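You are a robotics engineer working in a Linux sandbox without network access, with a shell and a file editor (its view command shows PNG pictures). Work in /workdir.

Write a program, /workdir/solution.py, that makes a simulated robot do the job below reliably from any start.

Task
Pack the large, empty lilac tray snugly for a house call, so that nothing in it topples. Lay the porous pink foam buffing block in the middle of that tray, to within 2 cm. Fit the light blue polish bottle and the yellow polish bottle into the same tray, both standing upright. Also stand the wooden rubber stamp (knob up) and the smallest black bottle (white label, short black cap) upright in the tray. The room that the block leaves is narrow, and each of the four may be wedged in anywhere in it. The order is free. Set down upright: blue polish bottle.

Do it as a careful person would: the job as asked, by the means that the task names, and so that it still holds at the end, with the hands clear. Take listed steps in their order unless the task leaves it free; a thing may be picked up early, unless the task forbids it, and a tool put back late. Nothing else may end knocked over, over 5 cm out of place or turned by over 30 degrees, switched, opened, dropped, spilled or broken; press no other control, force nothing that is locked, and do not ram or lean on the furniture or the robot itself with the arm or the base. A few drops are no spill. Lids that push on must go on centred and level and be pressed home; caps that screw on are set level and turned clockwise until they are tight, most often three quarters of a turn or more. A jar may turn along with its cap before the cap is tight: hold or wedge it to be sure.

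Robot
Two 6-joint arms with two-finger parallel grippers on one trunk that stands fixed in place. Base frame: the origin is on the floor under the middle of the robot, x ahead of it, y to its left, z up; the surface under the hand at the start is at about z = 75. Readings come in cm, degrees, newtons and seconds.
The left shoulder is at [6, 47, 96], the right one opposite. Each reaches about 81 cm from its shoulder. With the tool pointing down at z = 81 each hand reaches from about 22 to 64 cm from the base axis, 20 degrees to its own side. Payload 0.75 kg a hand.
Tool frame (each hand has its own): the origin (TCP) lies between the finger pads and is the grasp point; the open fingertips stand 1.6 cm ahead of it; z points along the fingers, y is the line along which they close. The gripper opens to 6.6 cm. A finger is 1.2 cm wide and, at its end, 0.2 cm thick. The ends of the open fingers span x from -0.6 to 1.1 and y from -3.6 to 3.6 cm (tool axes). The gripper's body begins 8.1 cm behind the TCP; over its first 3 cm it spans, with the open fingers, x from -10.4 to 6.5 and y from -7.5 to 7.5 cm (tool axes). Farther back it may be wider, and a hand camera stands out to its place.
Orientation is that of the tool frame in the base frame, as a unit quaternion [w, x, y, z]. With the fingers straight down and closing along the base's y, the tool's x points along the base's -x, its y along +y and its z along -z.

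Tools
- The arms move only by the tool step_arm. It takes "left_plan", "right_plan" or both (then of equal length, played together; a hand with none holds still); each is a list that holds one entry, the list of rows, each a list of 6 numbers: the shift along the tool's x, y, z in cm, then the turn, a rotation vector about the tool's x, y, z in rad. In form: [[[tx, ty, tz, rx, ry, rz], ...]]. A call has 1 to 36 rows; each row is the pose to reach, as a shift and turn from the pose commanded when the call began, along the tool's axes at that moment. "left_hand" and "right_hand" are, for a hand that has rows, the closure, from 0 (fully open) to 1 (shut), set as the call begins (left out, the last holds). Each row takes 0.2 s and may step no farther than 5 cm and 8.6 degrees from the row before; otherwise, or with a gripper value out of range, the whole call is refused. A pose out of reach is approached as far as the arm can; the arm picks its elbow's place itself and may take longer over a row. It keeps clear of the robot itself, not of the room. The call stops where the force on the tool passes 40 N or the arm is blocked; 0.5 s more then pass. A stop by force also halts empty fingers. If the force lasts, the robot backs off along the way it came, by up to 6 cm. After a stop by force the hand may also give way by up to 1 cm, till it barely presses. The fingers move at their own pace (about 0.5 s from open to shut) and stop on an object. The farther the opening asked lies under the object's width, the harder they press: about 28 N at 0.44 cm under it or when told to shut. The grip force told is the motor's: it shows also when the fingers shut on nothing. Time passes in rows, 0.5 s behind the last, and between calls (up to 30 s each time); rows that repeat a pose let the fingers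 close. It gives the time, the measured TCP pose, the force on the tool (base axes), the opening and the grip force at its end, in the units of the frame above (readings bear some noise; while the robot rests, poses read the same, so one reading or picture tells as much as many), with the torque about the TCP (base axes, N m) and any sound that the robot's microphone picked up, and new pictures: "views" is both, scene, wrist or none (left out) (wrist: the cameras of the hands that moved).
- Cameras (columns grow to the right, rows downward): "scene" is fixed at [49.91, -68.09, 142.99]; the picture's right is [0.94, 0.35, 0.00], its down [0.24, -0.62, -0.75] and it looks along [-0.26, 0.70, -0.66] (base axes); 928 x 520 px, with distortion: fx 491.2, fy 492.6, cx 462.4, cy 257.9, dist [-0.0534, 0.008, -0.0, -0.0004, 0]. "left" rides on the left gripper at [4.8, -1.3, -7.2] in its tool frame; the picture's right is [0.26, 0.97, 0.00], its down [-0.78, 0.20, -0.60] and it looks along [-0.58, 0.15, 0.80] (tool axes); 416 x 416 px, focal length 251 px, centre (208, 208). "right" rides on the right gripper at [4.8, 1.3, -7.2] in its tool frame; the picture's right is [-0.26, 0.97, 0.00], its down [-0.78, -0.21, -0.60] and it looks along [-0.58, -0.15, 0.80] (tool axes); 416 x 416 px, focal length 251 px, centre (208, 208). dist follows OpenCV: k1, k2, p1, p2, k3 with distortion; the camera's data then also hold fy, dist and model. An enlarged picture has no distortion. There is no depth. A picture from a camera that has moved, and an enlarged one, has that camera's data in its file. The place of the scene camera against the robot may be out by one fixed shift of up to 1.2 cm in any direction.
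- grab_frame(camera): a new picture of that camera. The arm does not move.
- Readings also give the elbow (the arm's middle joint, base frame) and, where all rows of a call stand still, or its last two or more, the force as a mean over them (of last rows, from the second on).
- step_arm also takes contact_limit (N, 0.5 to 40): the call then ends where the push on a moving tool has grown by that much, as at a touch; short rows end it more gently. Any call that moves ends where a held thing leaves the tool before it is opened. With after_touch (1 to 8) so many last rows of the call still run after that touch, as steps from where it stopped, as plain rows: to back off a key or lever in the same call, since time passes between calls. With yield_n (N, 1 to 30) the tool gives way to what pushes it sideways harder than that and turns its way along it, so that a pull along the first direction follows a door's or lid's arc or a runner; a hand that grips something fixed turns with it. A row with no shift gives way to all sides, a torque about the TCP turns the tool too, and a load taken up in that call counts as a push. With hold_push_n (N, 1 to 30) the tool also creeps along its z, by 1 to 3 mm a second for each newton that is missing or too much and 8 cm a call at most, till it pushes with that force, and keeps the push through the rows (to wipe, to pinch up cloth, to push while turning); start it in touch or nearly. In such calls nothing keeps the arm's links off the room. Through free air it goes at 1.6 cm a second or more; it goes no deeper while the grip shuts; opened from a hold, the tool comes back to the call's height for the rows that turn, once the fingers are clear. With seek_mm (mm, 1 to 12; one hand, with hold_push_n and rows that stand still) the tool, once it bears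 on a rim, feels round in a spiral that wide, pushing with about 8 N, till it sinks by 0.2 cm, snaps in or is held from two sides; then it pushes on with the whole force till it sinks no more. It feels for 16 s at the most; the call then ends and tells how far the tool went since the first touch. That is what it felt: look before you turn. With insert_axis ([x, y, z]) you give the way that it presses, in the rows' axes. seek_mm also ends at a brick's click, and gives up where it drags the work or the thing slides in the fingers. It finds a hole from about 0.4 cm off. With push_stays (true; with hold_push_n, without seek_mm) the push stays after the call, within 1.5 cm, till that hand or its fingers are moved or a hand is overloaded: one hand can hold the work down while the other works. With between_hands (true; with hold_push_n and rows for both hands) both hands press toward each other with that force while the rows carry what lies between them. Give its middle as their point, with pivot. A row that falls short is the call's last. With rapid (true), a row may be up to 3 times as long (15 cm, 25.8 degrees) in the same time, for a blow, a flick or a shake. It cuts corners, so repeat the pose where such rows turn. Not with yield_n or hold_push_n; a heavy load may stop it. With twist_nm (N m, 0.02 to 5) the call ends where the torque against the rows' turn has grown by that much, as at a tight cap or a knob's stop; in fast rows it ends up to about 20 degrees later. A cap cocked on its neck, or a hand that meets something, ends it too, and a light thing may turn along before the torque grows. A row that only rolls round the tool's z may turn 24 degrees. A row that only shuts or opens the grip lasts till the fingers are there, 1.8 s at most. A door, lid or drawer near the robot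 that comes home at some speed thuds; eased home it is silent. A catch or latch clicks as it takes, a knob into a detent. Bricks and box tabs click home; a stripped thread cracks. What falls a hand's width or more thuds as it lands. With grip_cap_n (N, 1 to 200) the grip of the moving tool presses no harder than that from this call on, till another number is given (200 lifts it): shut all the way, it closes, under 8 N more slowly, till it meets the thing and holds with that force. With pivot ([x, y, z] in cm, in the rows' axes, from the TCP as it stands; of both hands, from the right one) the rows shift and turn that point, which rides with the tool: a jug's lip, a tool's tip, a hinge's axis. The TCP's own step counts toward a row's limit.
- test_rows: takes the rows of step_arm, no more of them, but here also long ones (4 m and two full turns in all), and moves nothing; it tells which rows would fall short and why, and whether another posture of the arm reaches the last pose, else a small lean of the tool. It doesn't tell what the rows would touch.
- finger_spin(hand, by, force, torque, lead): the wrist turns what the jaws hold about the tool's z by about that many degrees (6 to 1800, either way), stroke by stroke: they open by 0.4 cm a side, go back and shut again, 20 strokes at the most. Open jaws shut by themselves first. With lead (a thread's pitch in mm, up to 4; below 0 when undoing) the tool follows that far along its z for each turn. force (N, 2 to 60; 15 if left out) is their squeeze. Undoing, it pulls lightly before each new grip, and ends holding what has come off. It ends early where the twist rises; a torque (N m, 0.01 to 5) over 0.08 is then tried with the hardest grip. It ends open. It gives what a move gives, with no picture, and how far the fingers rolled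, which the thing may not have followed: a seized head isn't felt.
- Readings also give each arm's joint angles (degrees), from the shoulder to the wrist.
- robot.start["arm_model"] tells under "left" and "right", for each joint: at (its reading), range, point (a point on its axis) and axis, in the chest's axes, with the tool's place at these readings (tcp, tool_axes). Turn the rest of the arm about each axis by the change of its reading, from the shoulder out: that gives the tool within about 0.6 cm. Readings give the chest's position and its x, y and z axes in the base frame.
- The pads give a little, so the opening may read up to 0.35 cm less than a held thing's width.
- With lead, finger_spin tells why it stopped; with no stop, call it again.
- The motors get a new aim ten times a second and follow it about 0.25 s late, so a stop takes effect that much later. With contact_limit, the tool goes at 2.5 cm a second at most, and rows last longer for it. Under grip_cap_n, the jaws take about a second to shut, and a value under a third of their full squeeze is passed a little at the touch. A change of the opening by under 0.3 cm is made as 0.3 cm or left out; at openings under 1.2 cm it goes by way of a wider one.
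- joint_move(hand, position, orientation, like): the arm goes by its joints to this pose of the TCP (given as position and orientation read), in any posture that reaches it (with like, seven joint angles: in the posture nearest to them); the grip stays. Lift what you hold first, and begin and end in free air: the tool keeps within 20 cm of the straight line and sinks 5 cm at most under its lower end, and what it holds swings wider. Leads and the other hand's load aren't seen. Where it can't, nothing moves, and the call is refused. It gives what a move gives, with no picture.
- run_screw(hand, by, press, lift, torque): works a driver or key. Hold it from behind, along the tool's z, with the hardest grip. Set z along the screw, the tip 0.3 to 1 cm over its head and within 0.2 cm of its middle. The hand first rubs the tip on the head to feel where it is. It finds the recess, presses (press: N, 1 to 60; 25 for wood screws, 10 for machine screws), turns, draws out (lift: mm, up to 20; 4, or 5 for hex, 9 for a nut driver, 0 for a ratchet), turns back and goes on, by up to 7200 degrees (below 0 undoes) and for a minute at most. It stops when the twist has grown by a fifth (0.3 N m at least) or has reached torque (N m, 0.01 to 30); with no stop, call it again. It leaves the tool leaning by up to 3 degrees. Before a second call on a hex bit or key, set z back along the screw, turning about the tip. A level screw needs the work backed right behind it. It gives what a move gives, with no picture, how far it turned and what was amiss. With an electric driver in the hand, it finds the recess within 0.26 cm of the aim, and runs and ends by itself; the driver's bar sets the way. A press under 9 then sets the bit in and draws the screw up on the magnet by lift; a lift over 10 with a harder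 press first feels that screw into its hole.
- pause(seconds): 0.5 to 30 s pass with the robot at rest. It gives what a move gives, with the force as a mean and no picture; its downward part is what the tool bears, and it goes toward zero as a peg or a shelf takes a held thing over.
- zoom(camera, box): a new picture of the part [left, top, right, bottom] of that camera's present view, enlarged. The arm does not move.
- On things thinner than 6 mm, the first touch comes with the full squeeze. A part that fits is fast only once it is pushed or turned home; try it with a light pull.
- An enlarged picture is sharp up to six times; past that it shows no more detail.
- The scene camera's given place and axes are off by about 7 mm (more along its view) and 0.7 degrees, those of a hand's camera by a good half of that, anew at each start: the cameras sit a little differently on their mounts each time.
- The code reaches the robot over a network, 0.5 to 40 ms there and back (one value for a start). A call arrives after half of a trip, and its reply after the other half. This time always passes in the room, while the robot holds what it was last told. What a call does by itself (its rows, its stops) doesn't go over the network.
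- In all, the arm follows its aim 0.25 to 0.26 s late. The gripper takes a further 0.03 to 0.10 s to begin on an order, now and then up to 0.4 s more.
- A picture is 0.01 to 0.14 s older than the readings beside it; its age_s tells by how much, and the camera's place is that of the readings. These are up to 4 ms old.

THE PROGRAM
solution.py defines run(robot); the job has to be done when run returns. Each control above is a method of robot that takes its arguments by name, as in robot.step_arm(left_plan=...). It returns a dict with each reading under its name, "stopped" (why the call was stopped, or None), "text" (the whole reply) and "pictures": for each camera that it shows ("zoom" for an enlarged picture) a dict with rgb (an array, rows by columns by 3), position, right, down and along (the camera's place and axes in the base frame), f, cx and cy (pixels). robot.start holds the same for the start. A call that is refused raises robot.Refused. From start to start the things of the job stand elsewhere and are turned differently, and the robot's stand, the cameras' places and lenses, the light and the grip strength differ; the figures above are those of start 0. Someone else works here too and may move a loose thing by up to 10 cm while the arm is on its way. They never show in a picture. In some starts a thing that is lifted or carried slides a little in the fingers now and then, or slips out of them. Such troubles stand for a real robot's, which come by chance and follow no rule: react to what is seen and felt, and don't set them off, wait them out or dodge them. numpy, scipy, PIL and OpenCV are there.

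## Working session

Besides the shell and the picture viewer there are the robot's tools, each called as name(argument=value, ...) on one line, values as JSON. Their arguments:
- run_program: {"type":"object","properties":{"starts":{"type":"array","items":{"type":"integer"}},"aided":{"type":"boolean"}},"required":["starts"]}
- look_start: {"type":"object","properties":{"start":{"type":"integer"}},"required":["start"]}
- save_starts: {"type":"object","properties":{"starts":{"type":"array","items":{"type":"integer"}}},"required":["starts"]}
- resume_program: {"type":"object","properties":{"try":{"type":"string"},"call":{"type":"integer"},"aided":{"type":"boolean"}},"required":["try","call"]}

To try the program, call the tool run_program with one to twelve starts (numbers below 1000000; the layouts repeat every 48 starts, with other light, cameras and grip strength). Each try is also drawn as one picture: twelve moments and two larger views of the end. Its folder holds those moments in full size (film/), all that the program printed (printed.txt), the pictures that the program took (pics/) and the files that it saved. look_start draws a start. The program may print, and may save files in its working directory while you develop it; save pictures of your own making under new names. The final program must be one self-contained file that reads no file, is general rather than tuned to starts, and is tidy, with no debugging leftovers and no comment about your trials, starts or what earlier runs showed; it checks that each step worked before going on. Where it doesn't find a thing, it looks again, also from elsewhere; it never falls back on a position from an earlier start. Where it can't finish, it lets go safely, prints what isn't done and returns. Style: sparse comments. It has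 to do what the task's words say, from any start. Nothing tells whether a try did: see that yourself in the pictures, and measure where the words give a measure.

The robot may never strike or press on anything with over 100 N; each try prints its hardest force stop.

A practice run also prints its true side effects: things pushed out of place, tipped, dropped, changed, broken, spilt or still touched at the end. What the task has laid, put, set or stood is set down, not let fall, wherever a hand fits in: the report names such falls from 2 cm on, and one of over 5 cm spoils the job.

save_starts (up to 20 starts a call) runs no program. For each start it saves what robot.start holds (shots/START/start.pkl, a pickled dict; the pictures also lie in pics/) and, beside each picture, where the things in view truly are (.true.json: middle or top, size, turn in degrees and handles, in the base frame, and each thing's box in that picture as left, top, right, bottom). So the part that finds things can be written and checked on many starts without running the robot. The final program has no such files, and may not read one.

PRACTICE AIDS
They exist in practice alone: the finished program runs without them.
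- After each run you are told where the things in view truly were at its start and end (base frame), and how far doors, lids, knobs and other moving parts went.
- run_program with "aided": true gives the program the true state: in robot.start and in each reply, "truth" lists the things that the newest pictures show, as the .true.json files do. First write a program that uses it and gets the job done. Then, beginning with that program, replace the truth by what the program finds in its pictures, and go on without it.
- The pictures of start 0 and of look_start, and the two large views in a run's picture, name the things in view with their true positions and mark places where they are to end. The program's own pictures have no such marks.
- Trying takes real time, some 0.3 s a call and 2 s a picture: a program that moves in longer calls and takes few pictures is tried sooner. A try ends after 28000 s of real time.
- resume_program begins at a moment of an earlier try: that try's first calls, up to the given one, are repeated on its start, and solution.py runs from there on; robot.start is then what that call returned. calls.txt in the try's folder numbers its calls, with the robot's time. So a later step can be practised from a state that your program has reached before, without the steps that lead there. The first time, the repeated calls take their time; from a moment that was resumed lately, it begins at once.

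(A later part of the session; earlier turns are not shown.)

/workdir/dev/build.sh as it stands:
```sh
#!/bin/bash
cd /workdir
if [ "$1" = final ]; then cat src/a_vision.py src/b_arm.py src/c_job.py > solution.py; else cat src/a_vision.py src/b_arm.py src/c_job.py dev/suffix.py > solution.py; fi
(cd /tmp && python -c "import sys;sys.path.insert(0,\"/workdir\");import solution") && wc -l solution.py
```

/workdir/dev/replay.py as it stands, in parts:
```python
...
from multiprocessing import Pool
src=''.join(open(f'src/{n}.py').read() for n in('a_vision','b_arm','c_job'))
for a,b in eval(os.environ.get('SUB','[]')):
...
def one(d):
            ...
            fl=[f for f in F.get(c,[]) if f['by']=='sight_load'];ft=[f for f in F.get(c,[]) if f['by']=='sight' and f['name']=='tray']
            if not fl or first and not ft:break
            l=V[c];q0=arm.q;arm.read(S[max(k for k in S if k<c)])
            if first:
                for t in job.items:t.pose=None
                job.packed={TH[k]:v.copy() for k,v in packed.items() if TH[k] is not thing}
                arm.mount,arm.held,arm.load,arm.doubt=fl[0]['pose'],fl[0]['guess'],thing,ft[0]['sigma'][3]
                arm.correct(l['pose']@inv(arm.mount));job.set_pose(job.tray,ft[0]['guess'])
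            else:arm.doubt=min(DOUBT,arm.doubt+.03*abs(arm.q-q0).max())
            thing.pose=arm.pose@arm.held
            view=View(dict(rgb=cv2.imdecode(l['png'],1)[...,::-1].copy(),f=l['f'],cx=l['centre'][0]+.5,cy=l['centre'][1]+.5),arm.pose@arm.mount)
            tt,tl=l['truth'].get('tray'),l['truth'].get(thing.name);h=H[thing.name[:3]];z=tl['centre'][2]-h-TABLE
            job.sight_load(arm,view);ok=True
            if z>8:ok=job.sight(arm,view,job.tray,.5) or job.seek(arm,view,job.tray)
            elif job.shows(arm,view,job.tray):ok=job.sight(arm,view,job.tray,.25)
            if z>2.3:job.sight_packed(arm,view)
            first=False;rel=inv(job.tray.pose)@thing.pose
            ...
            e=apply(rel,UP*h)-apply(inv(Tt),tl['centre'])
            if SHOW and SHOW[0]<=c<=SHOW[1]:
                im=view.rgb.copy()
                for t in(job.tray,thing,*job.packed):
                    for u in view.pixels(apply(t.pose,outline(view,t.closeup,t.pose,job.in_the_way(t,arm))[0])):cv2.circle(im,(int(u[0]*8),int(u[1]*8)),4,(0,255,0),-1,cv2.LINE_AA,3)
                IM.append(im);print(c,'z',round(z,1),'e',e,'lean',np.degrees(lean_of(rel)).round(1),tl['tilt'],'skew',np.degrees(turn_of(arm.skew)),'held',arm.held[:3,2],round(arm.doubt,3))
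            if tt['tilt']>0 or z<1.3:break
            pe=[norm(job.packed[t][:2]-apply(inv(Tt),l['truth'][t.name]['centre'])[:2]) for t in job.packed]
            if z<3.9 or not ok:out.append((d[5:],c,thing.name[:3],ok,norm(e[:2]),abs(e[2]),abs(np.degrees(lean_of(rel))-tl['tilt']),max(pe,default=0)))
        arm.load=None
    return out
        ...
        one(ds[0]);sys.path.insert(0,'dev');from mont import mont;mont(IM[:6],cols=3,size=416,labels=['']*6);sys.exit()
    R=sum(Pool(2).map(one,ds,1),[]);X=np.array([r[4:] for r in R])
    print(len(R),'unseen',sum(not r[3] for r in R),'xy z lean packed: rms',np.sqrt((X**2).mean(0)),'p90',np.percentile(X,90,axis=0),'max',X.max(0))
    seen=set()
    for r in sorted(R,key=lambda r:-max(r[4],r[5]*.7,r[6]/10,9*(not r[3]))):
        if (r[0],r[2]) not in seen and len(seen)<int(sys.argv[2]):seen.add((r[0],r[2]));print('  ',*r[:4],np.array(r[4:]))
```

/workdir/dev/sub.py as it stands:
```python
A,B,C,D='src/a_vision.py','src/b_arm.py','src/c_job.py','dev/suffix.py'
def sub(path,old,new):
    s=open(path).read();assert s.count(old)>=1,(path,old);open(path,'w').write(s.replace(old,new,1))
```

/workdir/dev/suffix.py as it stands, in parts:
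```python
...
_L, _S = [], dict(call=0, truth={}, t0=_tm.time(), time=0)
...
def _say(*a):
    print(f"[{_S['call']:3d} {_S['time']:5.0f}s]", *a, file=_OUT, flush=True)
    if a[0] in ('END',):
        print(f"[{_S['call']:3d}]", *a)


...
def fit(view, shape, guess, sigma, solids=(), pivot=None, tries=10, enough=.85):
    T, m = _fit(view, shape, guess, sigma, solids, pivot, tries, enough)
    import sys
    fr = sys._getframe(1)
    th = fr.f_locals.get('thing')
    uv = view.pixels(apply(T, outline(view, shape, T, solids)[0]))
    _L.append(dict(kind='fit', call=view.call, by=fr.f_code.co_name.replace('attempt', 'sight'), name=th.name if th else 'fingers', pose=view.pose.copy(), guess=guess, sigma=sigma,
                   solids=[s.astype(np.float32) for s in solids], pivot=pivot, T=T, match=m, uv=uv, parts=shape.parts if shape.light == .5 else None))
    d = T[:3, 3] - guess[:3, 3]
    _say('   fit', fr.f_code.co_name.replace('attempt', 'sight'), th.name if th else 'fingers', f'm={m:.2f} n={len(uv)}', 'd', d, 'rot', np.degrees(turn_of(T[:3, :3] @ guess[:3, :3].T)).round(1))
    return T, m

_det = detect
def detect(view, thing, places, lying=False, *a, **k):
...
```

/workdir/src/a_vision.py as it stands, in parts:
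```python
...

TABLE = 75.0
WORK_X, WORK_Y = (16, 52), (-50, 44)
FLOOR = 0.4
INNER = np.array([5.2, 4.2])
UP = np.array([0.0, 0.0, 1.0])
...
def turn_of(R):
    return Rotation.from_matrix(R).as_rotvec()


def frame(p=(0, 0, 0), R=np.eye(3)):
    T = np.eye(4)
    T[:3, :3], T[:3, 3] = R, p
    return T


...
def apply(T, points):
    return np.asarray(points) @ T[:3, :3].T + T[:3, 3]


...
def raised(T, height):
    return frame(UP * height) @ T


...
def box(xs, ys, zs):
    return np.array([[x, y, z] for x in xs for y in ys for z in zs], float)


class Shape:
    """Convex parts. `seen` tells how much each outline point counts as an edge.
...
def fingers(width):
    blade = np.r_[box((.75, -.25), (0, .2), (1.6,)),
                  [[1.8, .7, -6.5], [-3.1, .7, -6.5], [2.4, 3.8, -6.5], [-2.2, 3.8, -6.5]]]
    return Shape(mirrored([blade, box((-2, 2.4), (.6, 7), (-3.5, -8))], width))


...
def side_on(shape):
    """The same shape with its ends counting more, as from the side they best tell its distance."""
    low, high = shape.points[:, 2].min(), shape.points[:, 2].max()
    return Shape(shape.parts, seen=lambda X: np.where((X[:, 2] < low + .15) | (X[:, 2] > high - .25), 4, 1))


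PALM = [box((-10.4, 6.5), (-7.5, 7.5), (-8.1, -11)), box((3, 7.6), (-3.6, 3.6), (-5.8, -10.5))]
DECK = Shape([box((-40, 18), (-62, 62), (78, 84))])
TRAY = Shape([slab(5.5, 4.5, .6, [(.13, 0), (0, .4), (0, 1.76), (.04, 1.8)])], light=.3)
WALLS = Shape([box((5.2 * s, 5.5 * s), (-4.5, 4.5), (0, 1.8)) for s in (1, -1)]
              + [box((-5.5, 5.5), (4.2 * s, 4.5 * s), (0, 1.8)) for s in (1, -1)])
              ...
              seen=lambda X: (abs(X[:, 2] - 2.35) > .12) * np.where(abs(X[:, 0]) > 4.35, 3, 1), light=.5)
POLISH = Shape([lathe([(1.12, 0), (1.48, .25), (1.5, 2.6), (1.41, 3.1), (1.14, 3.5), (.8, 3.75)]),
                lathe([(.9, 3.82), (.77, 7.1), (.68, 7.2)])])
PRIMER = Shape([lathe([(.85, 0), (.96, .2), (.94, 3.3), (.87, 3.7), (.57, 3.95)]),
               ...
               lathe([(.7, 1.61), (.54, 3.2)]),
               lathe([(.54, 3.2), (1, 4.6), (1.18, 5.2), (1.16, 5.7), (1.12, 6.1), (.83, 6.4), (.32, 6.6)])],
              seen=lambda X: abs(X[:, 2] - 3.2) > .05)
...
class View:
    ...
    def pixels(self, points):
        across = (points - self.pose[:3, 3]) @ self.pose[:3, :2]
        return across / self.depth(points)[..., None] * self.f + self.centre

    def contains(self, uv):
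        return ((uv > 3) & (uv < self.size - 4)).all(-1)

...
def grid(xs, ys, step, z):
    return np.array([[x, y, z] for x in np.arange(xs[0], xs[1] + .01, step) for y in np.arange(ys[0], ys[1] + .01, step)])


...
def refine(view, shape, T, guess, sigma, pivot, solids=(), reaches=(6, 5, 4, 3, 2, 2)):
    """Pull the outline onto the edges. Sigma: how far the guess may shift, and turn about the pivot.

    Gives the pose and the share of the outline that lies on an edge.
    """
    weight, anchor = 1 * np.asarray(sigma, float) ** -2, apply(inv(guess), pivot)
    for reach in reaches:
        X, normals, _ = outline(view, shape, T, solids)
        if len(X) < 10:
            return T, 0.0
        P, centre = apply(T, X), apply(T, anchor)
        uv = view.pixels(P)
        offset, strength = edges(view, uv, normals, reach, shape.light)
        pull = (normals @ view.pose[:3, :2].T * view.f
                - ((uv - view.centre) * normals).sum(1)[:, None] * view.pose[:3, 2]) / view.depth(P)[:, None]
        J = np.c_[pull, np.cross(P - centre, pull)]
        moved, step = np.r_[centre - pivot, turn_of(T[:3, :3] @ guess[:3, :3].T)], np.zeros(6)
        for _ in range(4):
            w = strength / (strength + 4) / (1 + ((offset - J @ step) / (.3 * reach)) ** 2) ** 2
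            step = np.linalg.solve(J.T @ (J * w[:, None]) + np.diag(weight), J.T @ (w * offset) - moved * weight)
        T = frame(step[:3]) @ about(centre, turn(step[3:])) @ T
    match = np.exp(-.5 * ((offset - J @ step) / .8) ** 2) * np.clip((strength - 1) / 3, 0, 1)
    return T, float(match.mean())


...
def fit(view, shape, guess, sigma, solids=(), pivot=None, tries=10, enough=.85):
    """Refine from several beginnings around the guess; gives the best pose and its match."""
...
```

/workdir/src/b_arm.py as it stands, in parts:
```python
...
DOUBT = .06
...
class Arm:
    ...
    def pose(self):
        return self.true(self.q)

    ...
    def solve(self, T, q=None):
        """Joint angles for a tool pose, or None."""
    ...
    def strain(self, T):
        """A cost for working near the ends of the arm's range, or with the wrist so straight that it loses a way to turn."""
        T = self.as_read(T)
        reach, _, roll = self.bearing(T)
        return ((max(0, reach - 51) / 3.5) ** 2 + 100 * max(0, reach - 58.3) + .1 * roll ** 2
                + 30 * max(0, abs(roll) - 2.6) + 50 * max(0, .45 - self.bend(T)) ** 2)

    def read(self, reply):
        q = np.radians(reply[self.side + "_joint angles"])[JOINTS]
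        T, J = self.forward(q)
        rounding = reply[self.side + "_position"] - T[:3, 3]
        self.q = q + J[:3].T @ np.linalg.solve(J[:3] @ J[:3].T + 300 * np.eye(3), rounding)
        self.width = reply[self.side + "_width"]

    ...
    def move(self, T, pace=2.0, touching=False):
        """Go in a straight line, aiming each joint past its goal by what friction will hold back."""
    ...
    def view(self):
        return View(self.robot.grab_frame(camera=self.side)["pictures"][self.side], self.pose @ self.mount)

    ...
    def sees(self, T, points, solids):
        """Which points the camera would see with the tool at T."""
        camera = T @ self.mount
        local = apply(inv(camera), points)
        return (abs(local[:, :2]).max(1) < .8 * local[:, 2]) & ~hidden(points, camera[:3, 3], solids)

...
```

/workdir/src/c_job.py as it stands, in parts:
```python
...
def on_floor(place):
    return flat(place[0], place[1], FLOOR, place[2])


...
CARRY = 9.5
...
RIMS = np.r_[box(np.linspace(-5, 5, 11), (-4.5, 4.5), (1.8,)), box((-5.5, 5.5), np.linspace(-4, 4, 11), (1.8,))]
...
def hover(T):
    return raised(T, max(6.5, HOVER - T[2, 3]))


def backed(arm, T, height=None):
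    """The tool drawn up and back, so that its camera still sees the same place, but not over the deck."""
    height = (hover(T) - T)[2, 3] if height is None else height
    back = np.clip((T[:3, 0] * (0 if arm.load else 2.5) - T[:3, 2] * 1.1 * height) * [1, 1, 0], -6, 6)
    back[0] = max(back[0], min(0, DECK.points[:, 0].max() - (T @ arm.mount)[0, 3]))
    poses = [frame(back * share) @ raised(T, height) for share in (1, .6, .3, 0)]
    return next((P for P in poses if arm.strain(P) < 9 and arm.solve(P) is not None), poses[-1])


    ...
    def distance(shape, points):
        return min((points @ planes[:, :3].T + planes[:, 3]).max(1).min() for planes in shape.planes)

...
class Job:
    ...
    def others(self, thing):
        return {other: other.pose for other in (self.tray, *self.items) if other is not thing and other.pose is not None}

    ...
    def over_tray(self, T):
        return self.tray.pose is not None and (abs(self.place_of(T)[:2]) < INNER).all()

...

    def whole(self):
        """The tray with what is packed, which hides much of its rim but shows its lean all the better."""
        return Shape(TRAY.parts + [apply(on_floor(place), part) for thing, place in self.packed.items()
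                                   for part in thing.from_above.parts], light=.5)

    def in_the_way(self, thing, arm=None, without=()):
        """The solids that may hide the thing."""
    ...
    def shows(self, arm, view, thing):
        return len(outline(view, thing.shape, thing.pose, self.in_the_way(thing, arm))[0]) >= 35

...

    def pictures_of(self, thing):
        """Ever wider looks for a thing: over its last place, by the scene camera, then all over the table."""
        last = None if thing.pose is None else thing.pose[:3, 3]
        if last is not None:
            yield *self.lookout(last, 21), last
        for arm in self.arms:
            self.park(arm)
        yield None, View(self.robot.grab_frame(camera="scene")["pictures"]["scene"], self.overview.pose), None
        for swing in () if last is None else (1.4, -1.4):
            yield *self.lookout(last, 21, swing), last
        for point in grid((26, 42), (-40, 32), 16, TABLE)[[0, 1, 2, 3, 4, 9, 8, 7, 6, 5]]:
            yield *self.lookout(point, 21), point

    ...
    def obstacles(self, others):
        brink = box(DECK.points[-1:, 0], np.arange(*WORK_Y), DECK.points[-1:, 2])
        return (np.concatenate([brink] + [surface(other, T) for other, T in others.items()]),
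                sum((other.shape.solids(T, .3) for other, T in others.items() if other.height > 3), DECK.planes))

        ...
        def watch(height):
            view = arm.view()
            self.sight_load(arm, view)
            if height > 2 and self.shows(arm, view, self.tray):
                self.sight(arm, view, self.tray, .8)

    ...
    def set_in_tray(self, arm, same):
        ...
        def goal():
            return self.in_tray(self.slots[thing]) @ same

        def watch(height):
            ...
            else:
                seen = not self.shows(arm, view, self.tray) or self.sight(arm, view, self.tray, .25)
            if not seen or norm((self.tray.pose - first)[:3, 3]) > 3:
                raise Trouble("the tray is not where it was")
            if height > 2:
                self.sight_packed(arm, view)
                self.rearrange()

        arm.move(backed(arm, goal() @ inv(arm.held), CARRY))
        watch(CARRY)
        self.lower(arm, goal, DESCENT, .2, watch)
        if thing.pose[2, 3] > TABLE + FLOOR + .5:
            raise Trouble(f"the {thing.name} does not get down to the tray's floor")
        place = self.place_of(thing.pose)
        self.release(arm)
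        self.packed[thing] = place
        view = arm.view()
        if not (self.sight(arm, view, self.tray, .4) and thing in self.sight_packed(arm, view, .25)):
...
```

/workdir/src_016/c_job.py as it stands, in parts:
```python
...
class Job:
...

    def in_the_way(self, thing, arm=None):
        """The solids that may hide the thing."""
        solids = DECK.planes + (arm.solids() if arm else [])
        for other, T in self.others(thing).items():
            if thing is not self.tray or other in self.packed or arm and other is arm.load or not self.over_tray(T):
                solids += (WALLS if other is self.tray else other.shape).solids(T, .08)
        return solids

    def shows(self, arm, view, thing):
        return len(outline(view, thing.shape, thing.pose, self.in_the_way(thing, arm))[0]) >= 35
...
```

View /tmp/b.png

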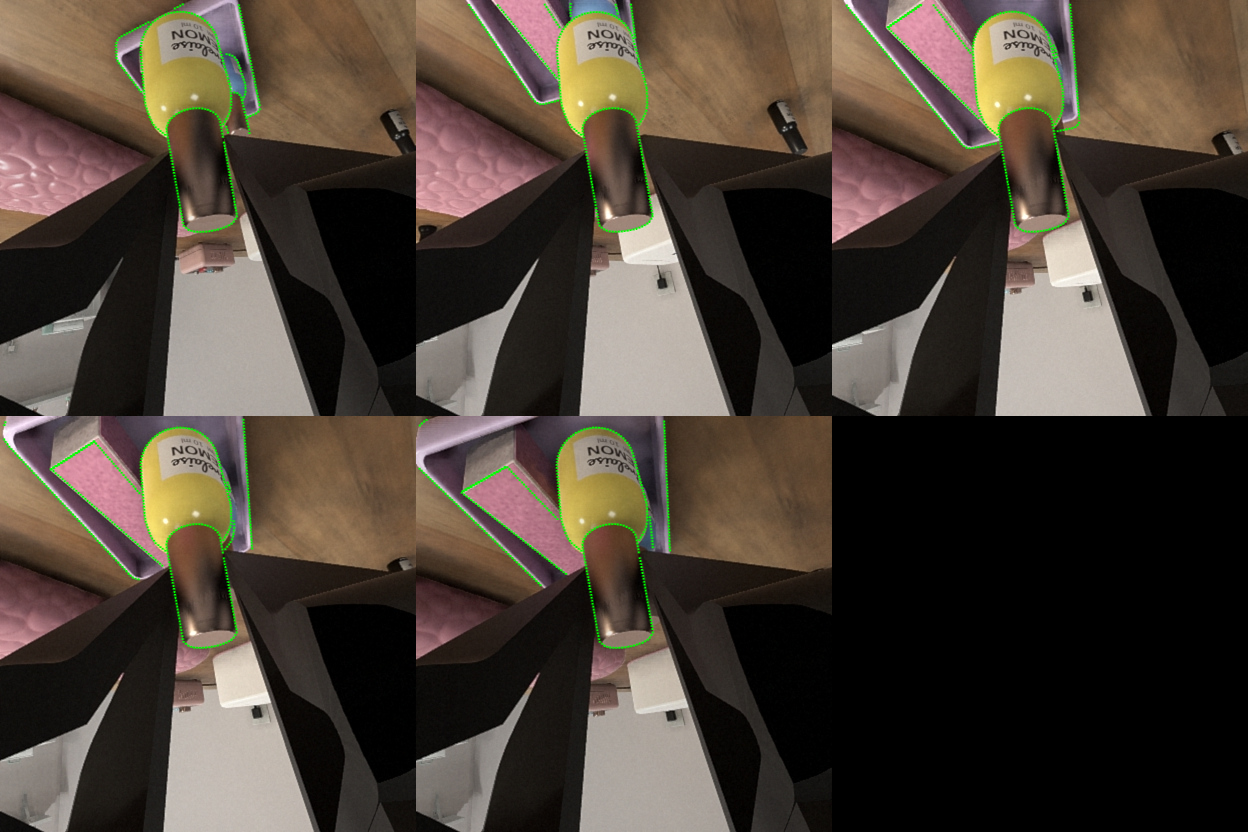

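View /tmp/a.png

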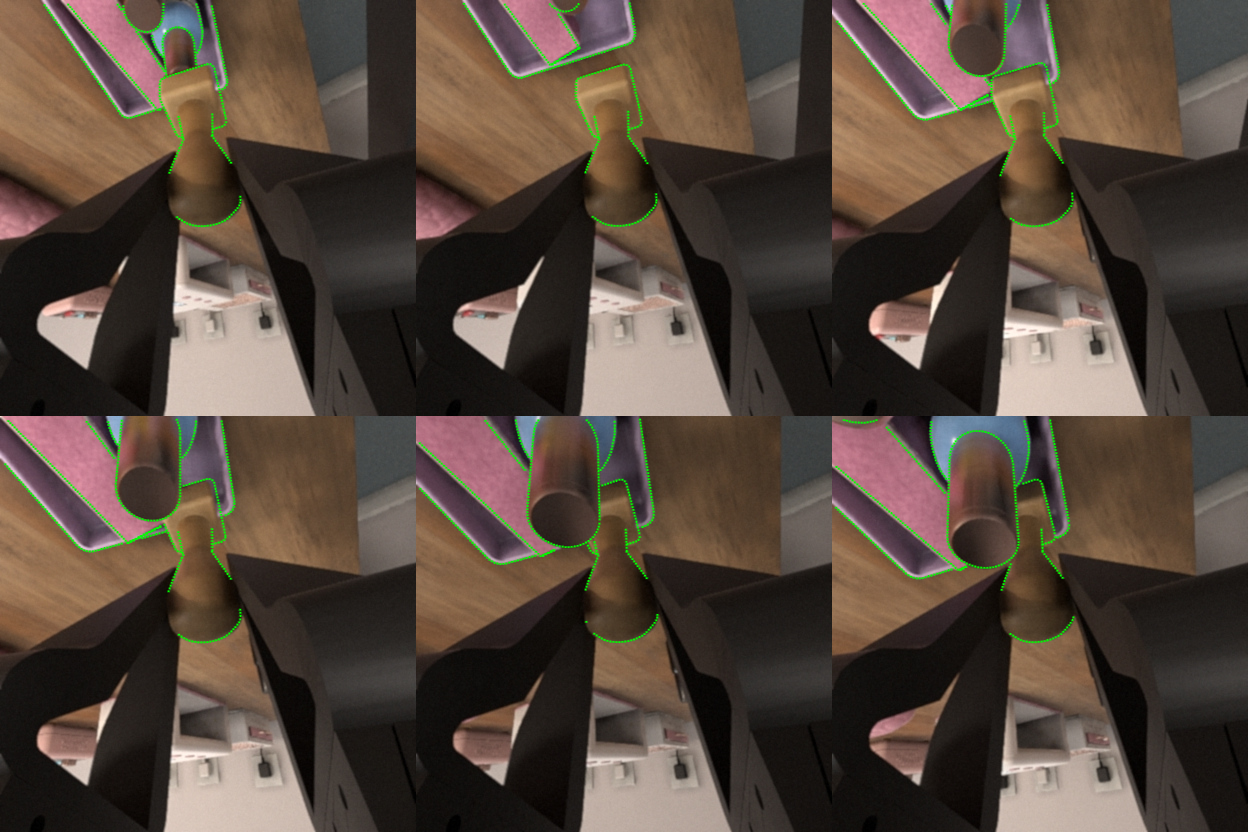

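```bash
cd /workdir; export OMP_NUM_THREADS=1 OPENBLAS_NUM_THREADS=1; B=017,016,015,013_start11,013_start9
D='("arm.doubt = max(.012, arm.doubt * (1 if match < thing.good else .3 if thing is self.tray else .6))","arm.doubt = arm.doubt if match < thing.good else .002 if thing is self.tray else max(.012, .6 * arm.doubt)"),("self.doubt + .03 *","self.doubt + .01 *")'
sed -i 's/arm.doubt+.03\*abs/arm.doubt+GROW*abs/; s/^SHOW=/GROW=float(os.environ.get("GROW",.03));SHOW=/' dev/replay.py
GROW=.01 SUB="[$D]" python dev/replay.py $B 6; GROW=.01 SUB="[$D,('is not self.tray or not self.packed','is not None')]" python dev/replay.py $B 6;  GROW=.01 SUB="[$D,('is not self.tray or not self.packed','is not self.tray or not self.packed or lean<.01')]" python dev/replay.py $B 6
```

```text
217 unseen 0 xy z lean packed: rms [0.23 0.18 1.26 0.1 ] p90 [0.28 0.28 1.92 0.15] max [1.13 0.51 4.81 0.25]
   017_start110044 42 buf True [1.13 0.02 1.01 0.  ]
   017_start120029 84 blu True [0.53 0.1  4.26 0.25]
   017_start110044 219 sta True [0.44 0.32 4.81 0.11]
   016_start120025 217 bla True [0.4  0.44 0.58 0.08]
   013_start11 38 buf True [0.39 0.07 1.65 0.  ]
   015_start20 191 bla True [0.09 0.51 0.46 0.1 ]
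217 unseen 0 xy z lean packed: rms [0.24 0.2  1.42 0.12] p90 [0.33 0.34 1.87 0.18] max [1.13 0.98 8.1  0.34]
   017_start110044 42 buf True [1.13 0.02 1.01 0.  ]
   017_start110044 253 bla True [0.8  0.9  8.1  0.34]
   017_start110044 221 sta True [0.43 0.38 5.37 0.11]
   013_start11 102 yel True [0.49 0.35 1.73 0.32]
   013_start11 38 buf True [0.39 0.07 1.65 0.  ]
   016_start120025 217 bla True [0.37 0.49 0.03 0.11]
217 unseen 0 xy z lean packed: rms [0.24 0.19 1.27 0.11] p90 [0.3  0.34 1.92 0.16] max [1.13 0.52 4.93 0.29]
   017_start110044 42 buf True [1.13 0.02 1.01 0.  ]
   015_start20 126 yel True [0.66 0.35 1.35 0.29]
   017_start110044 219 sta True [0.46 0.33 4.93 0.1 ]
   016_start120025 217 bla True [0.47 0.5  1.03 0.07]
   017_start120029 84 blu True [0.35 0.08 4.13 0.16]
   013_start11 38 buf True [0.39 0.07 1.65 0.  ]
```

```bash
cd /workdir; python - <<'E'
exec(open('dev/sub.py').read())
sub(C,"arm.doubt = max(.012, arm.doubt * (1 if match < thing.good else .3 if thing is self.tray else .6))","arm.doubt = arm.doubt if match < thing.good else .002 if thing is self.tray else max(.012, .6 * arm.doubt)")
sub(B,"self.doubt + .03 *","self.doubt + .02 *")
sub('dev/replay.py','"GROW",.03','"GROW",.02')
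E
cat > /tmp/v.py <<'E'
import pickle,sys,cv2,numpy as np
exec(''.join(open(f'src/{n}.py').read() for n in('a_vision','b_arm')))
ims=[]
for r,c,n in eval(sys.argv[1]):
    L=pickle.load(open(f'runs/{r}/log.pkl','rb'))
    l=[l for l in L if l['kind']=='view' and l['call']==c][0]
    f=max([f for f in L if f['kind']=='fit' and f['call']==c and f['name'][:3]==n],key=lambda f:f['match'])
    im=cv2.imdecode(l['png'],1)[...,::-1].copy();c0=f['uv'].mean(0).astype(int)
    im=cv2.resize((255*(im/255.)**.55).astype('uint8'),None,fx=2.4,fy=2.4,interpolation=cv2.INTER_CUBIC)
    for u in f['uv']:cv2.circle(im,(int((u[0]*2.4+.7)*8),int((u[1]*2.4+.7)*8)),5,(0,255,0),-1,cv2.LINE_AA,3)
    x,y=(c0*2.4).astype(int);y=max(y,230);ims.append(im[y-230:y+230,x-155:x+155].copy());cv2.putText(ims[-1],f"{c} {f['match']:.2f}",(3,15),0,.5,(255,255,0))
cv2.imwrite('/tmp/a.png',np.vstack([np.hstack(ims[k:k+4]) for k in range(0,len(ims),4)])[...,::-1])
E
python /tmp/v.py "[('016_start120025',c,'bla') for c in (197,199,201,215)]+[('015_start20',c,'bla') for c in (177,179,181,191)]" || grep -E "fit.*black" runs/015_start20/trace.txt runs/016_start120025/trace.txt | cut -c1-120
```

```text
(no output)
```

View /tmp/a.png

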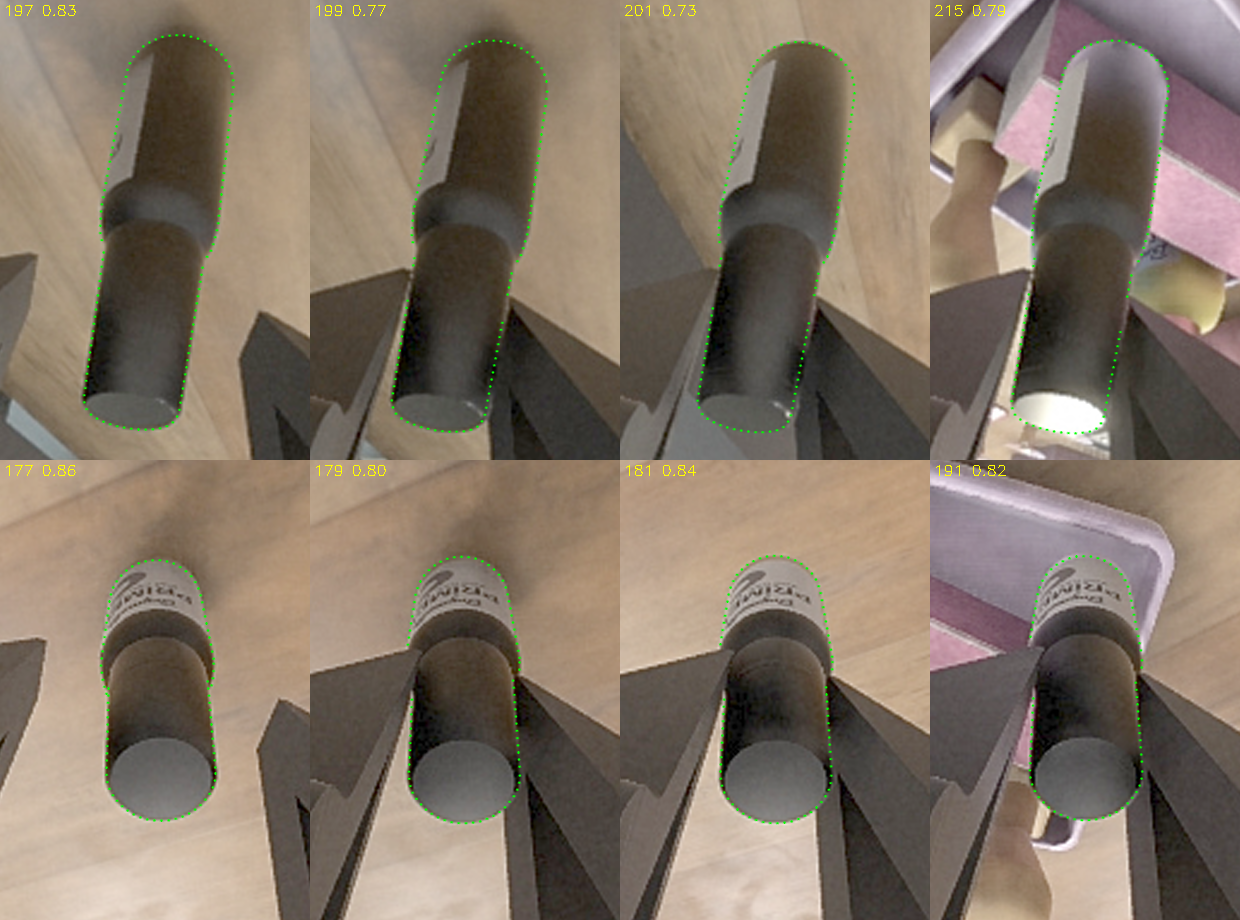

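```bash
cd /workdir; python - <<'E'
exec(open('dev/sub.py').read())
sub('dev/replay.py',"max(pe,default=0)))","max(pe,default=0),(inv(job.tray.pose)@view.pose)[:3,3]-apply(rel,UP*h),e))")
sub('dev/replay.py',"X=np.array([r[4:] for r in R])","X=np.array([r[4:8] for r in R])")
sub('dev/replay.py',"np.array(r[4:]))","np.array(r[4:8]))")
sub('dev/replay.py',"    seen=set()","""    for n in H:
        v=np.array([r[8]@r[9]/norm(r[8]) for r in R if r[2]==n]);print(n,'too near: median %.2f sd %.2f'%(np.median(v),v.std()),end='; ')
    print();seen=set()""")
E
export OMP_NUM_THREADS=1 OPENBLAS_NUM_THREADS=1; B=017,016,015,014,013_start11,013_start9
python dev/replay.py $B 0; SUB="[('[(.85, 0), (.96, .2), (.94, 3.3), (.87, 3.7), (.57, 3.95)]','[(.86, 0), (1, .2), (.98, 3.3), (.91, 3.7), (.6, 3.95)]'),('[(.76, 4.05), (.67, 6.7), (.6, 6.8)]','[(.8, 4.05), (.7, 6.7), (.63, 6.8)]'),('(1.12, 6.1), (.83, 6.4), (.32, 6.6)','(1.07, 6.1), (.78, 6.4), (.24, 6.6)')]" python dev/replay.py $B 8
```

```text
217 unseen 0 xy z lean packed: rms [0.22 0.18 1.26 0.1 ] p90 [0.28 0.28 1.91 0.15] max [1.13 0.51 4.78 0.25]
buf too near: median 0.10 sd 0.23; blu too near: median 0.10 sd 0.12; yel too near: median 0.07 sd 0.11; sta too near: median -0.14 sd 0.14; bla too near: median 0.32 sd 0.15; 
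217 unseen 0 xy z lean packed: rms [0.21 0.13 1.18 0.1 ] p90 [0.25 0.2  1.77 0.14] max [1.13 0.69 5.29 0.25]
buf too near: median 0.10 sd 0.23; blu too near: median 0.10 sd 0.12; yel too near: median 0.07 sd 0.11; sta too near: median -0.05 sd 0.18; bla too near: median -0.06 sd 0.14; 
   017_start110044 42 buf True [1.13 0.02 1.03 0.  ]
   017_start120029 84 blu True [0.54 0.1  4.33 0.25]
   017_start110044 221 sta True [0.37 0.36 5.29 0.11]
   013_start11 137 sta True [0.27 0.69 0.67 0.14]
   016_start120025 215 bla True [0.19 0.07 3.69 0.08]
   013_start11 38 buf True [0.37 0.07 1.65 0.  ]
   015_start23 36 buf True [0.34 0.15 1.1  0.  ]
   013_start11 169 bla True [0.21 0.2  3.21 0.14]
```

```bash
cd /workdir; python - <<'E'
exec(open('dev/sub.py').read())
sub(A,'[(.85, 0), (.96, .2), (.94, 3.3), (.87, 3.7), (.57, 3.95)]','[(.86, 0), (.99, .2), (.975, 3.3), (.9, 3.7), (.6, 3.95)]')
sub(A,'[(.76, 4.05), (.67, 6.7), (.6, 6.8)]','[(.79, 4.05), (.695, 6.7), (.63, 6.8)]')
sub(A,'(1.18, 5.2), (1.16, 5.7), (1.12, 6.1), (.83, 6.4), (.32, 6.6)','(1.17, 5.2), (1.15, 5.7), (1.1, 6.1), (.81, 6.4), (.3, 6.6)')
sub(A,'[(1.12, 0), (1.48, .25), (1.5, 2.6), (1.41, 3.1), (1.14, 3.5), (.8, 3.75)]','[(1.14, 0), (1.49, .25), (1.51, 2.6), (1.42, 3.1), (1.14, 3.5), (.8, 3.75)]')
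sub(A,'[(.9, 3.82), (.77, 7.1), (.68, 7.2)]','[(.905, 3.82), (.775, 7.1), (.7, 7.2)]')
sub(A,'1 * np.asarray(sigma','np.asarray(sigma')
sub(A,'''    """The same shape with its ends counting more, as from the side they best tell its distance."""''','''    """The shape as seen from the side, where it looks a little slimmer and its ends best tell its distance."""''')
sub(A,'''    return Shape(shape.parts, seen=lambda X: np.where((X[:, 2] < low + .15) | (X[:, 2] > high - .25), 4, 1))''','''    return Shape([part * [.975, .975, 1] for part in shape.parts],
                 seen=lambda X: np.where((X[:, 2] < low + .15) | (X[:, 2] > high - .25), 4, 1))''')
sub(C,'''def backed(arm, T, height=None):
    """The tool drawn up and back, so that its camera still sees the same place, but not over the deck."""
    height = (hover(T) - T)[2, 3] if height is None else height
    back = np.clip((T[:3, 0] * (0 if arm.load else 2.5) - T[:3, 2] * 1.1 * height) * [1, 1, 0], -6, 6)
    back[0] = max(back[0], min(0, DECK.points[:, 0].max() - (T @ arm.mount)[0, 3]))
    poses = [frame(back * share) @ raised(T, height) for share in (1, .6, .3, 0)]
''','''def backed(arm, T):
    """The tool drawn up and back, so that its camera still sees the same place, but not over the deck."""
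    back = np.clip((T[:3, 0] * 2.5 - T[:3, 2] * 1.1 * (hover(T) - T)[2, 3]) * [1, 1, 0], -6, 6)
    back[0] = max(back[0], min(0, BRINK - (T @ arm.mount)[0, 3]))
    poses = [frame(back * share) @ hover(T) for share in (1, .6, .3, 0)]
''')
sub(A,'DECK = Shape([box((-40, 18), (-62, 62), (78, 84))])','DECK = Shape([box((-40, BRINK), (-62, 62), (78, 84))])')
sub(A,'TABLE = 75.0\n','TABLE = 75.0\nBRINK = 18  # the front of the deck that the arms stand on\n')
sub(C,"brink = box(DECK.points[-1:, 0], np.arange(*WORK_Y), DECK.points[-1:, 2])","brink = box([BRINK], np.arange(*WORK_Y), [DECK.points[:, 2].max()])")
sub(C,'''        arm.move(backed(arm, goal() @ inv(arm.held), CARRY))
        watch(CARRY)''','''        arm.move(self.vantage(arm, raised(goal(), CARRY) @ inv(arm.held)))
        watch(CARRY)''')
sub(C,'''    def pictures_of(self, thing):''','''    def vantage(self, arm, T):
        """A pose beside T, turned the same way, from which the camera sees the most of the tray past the load."""
        rims, jaws, options = apply(self.tray.pose, RIMS * [1.15, 1.15, 1]), fingers(arm.width), []
        for shift in grid((-14, 14), (-14, 14), 2, 0):
            P = frame(shift) @ T
            if P[0, 3] >= min(T[0, 3], BRINK + 6):
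                solids = jaws.solids(P, .3) + arm.load.shape.solids(P @ arm.held, .3) + DECK.planes
                options.append((norm(shift) / 60 + arm.strain(P) / 40 - arm.sees(P, rims, solids).mean(), P))
        return next((P for _, P in sorted(options, key=lambda option: option[0]) if arm.solve(P) is not None), T)

    def pictures_of(self, thing):''')
sub(C,'''            arm.doubt = arm.doubt if match < thing.good else .002 if thing is self.tray else max(.012, .6 * arm.doubt)
''','''            if match > thing.good:
                telling = thing is self.tray and view.contains(view.pixels(apply(T, RIMS))).mean() > .75
                arm.doubt = .002 if telling else min(arm.doubt, max(.012, .6 * arm.doubt))
''')
E
sed -n '/def in_the_way/,/def search/p' src/c_job.py
```

```text
    def in_the_way(self, thing, arm=None, without=()):
        """The solids that may hide the thing."""
        solids = DECK.planes + (arm.solids() if arm else [])
        for other, T in self.others(thing).items():
            if other in without:
                continue
            if thing is not self.tray or other in self.packed or arm and other is arm.load or not self.over_tray(T):
                solids += (WALLS if other is self.tray else other.shape).solids(T, .08)
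        return solids

    def shows(self, arm, view, thing):
        return len(outline(view, thing.shape, thing.pose, self.in_the_way(thing, arm))[0]) >= 35

    def sight(self, arm, view, thing, spread):
        """Fit a resting thing near its known place. As it rests level, it also shows how the hand leans."""
        guess, tcp, solids = thing.pose, arm.pose[:3, 3], self.in_the_way(thing, arm)
        outside = self.in_the_way(thing, arm, self.packed)
        pivot = apply(guess, UP * thing.height / 2) if thing.toppled else np.r_[guess[:2, 3], tcp[2]]

        def attempt(shift, lean):
            yaw = min(.25, .15 * shift) if thing.period else .005
            height, yaw = (1, .15) if thing.toppled else (min(shift, .7), yaw)
            sigma, tries = [shift, shift, height, lean, lean, yaw], int(6 + 10 * shift)
            if thing is not self.tray or not self.packed:
                return fit(view, thing.closeup, guess, sigma, solids, pivot, tries, thing.good + .08)
            T = fit(view, self.whole(), guess, sigma, outside, pivot, tries, .78)[0]
            inside = sum((other.shape.solids(T @ on_floor(place), .08) for other, place in self.packed.items()), [])
            return refine(view, TRAY, T, T, [.1, .1, .05, .003, .003, .02], pivot, outside + inside, (4, 3, 2, 2))

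        T, match = attempt(spread, DOUBT if thing.toppled else arm.doubt)
        if match < thing.good:
            wider = attempt(spread + .6, 1.3 * DOUBT)
            T, match = wider if wider[1] > match + .1 else (T, match)
        if match < thing.good - .2 or spread >= 1 and colour_match(view, thing, T, solids) < .06:
            arm.doubt = DOUBT
            return False
        if not thing.toppled:
            fix = about(tcp, righting(T[:3, 2]))
            fix[2, 3] += TABLE + FLOOR * (thing is not self.tray and self.over_tray(T)) - (fix @ T)[2, 3]
            arm.correct(fix @ arm.pose)
            if match > thing.good:
                telling = thing is self.tray and view.contains(view.pixels(apply(T, RIMS))).mean() > .75
                arm.doubt = .002 if telling else min(arm.doubt, max(.012, .6 * arm.doubt))
            view.pose, T = fix @ view.pose, fix @ T
        self.set_pose(thing, T)
        return True

    def search(self, view, thing, around=None, arm=None):
```

```bash
cd /workdir; python - <<'E'
exec(open('dev/sub.py').read())
s=open(C).read()
a=s.index('    def whole(self):');b=s.index('    def shows(')
s=s[:a]+'''    def in_the_way(self, thing, arm=None):
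        """The solids that may hide the thing; for the tray, not what is in it."""
        solids = DECK.planes + (arm.solids() if arm else [])
        for other, T in self.others(thing).items():
            if thing is not self.tray or arm and other is arm.load or not self.over_tray(T):
                solids += (WALLS if other is self.tray else other.shape).solids(T, .08)
        return solids

'''+s[b:]
a=s.index('    def sight(self');b=s.index('        T, match = attempt(spread, DOUBT')
s=s[:a]+'''    def fit_filled(self, view, sigma, solids, pivot, tries):
        """Fit the tray as one with what is packed, which hides its rim but shows its lean; then by the rim alone."""
        places = {thing: on_floor(place) for thing, place in self.packed.items()}
        whole = Shape(TRAY.parts + [apply(P, part) for thing, P in places.items() for part in thing.from_above.parts], light=.5)
        T = fit(view, whole, self.tray.pose, sigma, solids, pivot, tries, .78)[0]
        solids = sum((thing.shape.solids(T @ P, .08) for thing, P in places.items()), solids)
        return refine(view, TRAY, T, T, [.1, .1, .05, .003, .003, .02], pivot, solids, (4, 3, 2, 2))

    def sight(self, arm, view, thing, spread):
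        """Fit a resting thing near its known place. As it rests level, it also shows how the hand leans."""
        guess, tcp, solids = thing.pose, arm.pose[:3, 3], self.in_the_way(thing, arm)
        pivot = apply(guess, UP * thing.height / 2) if thing.toppled else np.r_[guess[:2, 3], tcp[2]]

        def attempt(shift, lean):
            yaw = min(.25, .15 * shift) if thing.period else .005
            height, yaw = (1, .15) if thing.toppled else (min(shift, .7), yaw)
            sigma, tries = [shift, shift, height, lean, lean, yaw], int(6 + 10 * shift)
            if thing is self.tray and self.packed:
                return self.fit_filled(view, sigma, solids, pivot, tries)
            return fit(view, thing.closeup, guess, sigma, solids, pivot, tries, thing.good + .08)

'''+s[b:]
open(C,'w').write(s)
sub(B,"self.doubt + .02 * abs(travel).max())","self.doubt + .04 * abs(travel).max() ** 2)")
sub('dev/replay.py',"GROW*abs(arm.q-q0).max()",".04*abs(arm.q-q0).max()**2")
sub(D,'''_det = detect''','''_ff = Job.fit_filled
def _fit_filled(s, view, sigma, solids, pivot, tries):
    T, m = _ff(s, view, sigma, solids, pivot, tries)
    guess = s.tray.pose
    _L.append(dict(kind='fit', call=view.call, by='sight', name='tray', pose=view.pose.copy(), guess=guess, sigma=sigma, solids=[], pivot=pivot, T=T, match=m, uv=np.zeros((0, 2))))
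    _say('   fit sight tray', f'm={m:.2f}', 'd', (T - guess)[:3, 3], 'rot', np.degrees(turn_of(T[:3, :3] @ guess[:3, :3].T)).round(1), f'doubt {sigma[3]:.3f}')
    return T, m
Job.fit_filled = _fit_filled

_det = detect''')
sub(D,"th = fr.f_locals.get('thing')","th = None if fr.f_code.co_name == 'fit_filled' else fr.f_locals.get('thing')")
s=open(D).read().replace("else 'fingers'","else 'whole' if shape.light == .5 else 'fingers'");open(D,'w').write(s)
E
export OMP_NUM_THREADS=1 OPENBLAS_NUM_THREADS=1; python dev/replay.py 017,016,015,013_start11,013_start9 6; dev/build.sh
```

```text
217 unseen 0 xy z lean packed: rms [0.24 0.14 1.17 0.1 ] p90 [0.25 0.21 1.76 0.14] max [1.24 0.84 4.95 0.27]
buf too near: median 0.10 sd 0.31; blu too near: median 0.06 sd 0.12; yel too near: median 0.02 sd 0.10; sta too near: median -0.09 sd 0.24; bla too near: median 0.01 sd 0.15; 
   017_start110044 42 buf True [1.24 0.12 0.9  0.  ]
   013_start11 38 buf True [0.89 0.08 1.59 0.  ]
   016_start110040 153 sta True [0.55 0.84 1.25 0.15]
   017_start120029 84 blu True [0.55 0.05 4.39 0.27]
   017_start110044 219 sta True [0.47 0.3  4.95 0.12]
   015_start23 36 buf True [0.34 0.15 1.15 0.  ]
1477 solution.py
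```

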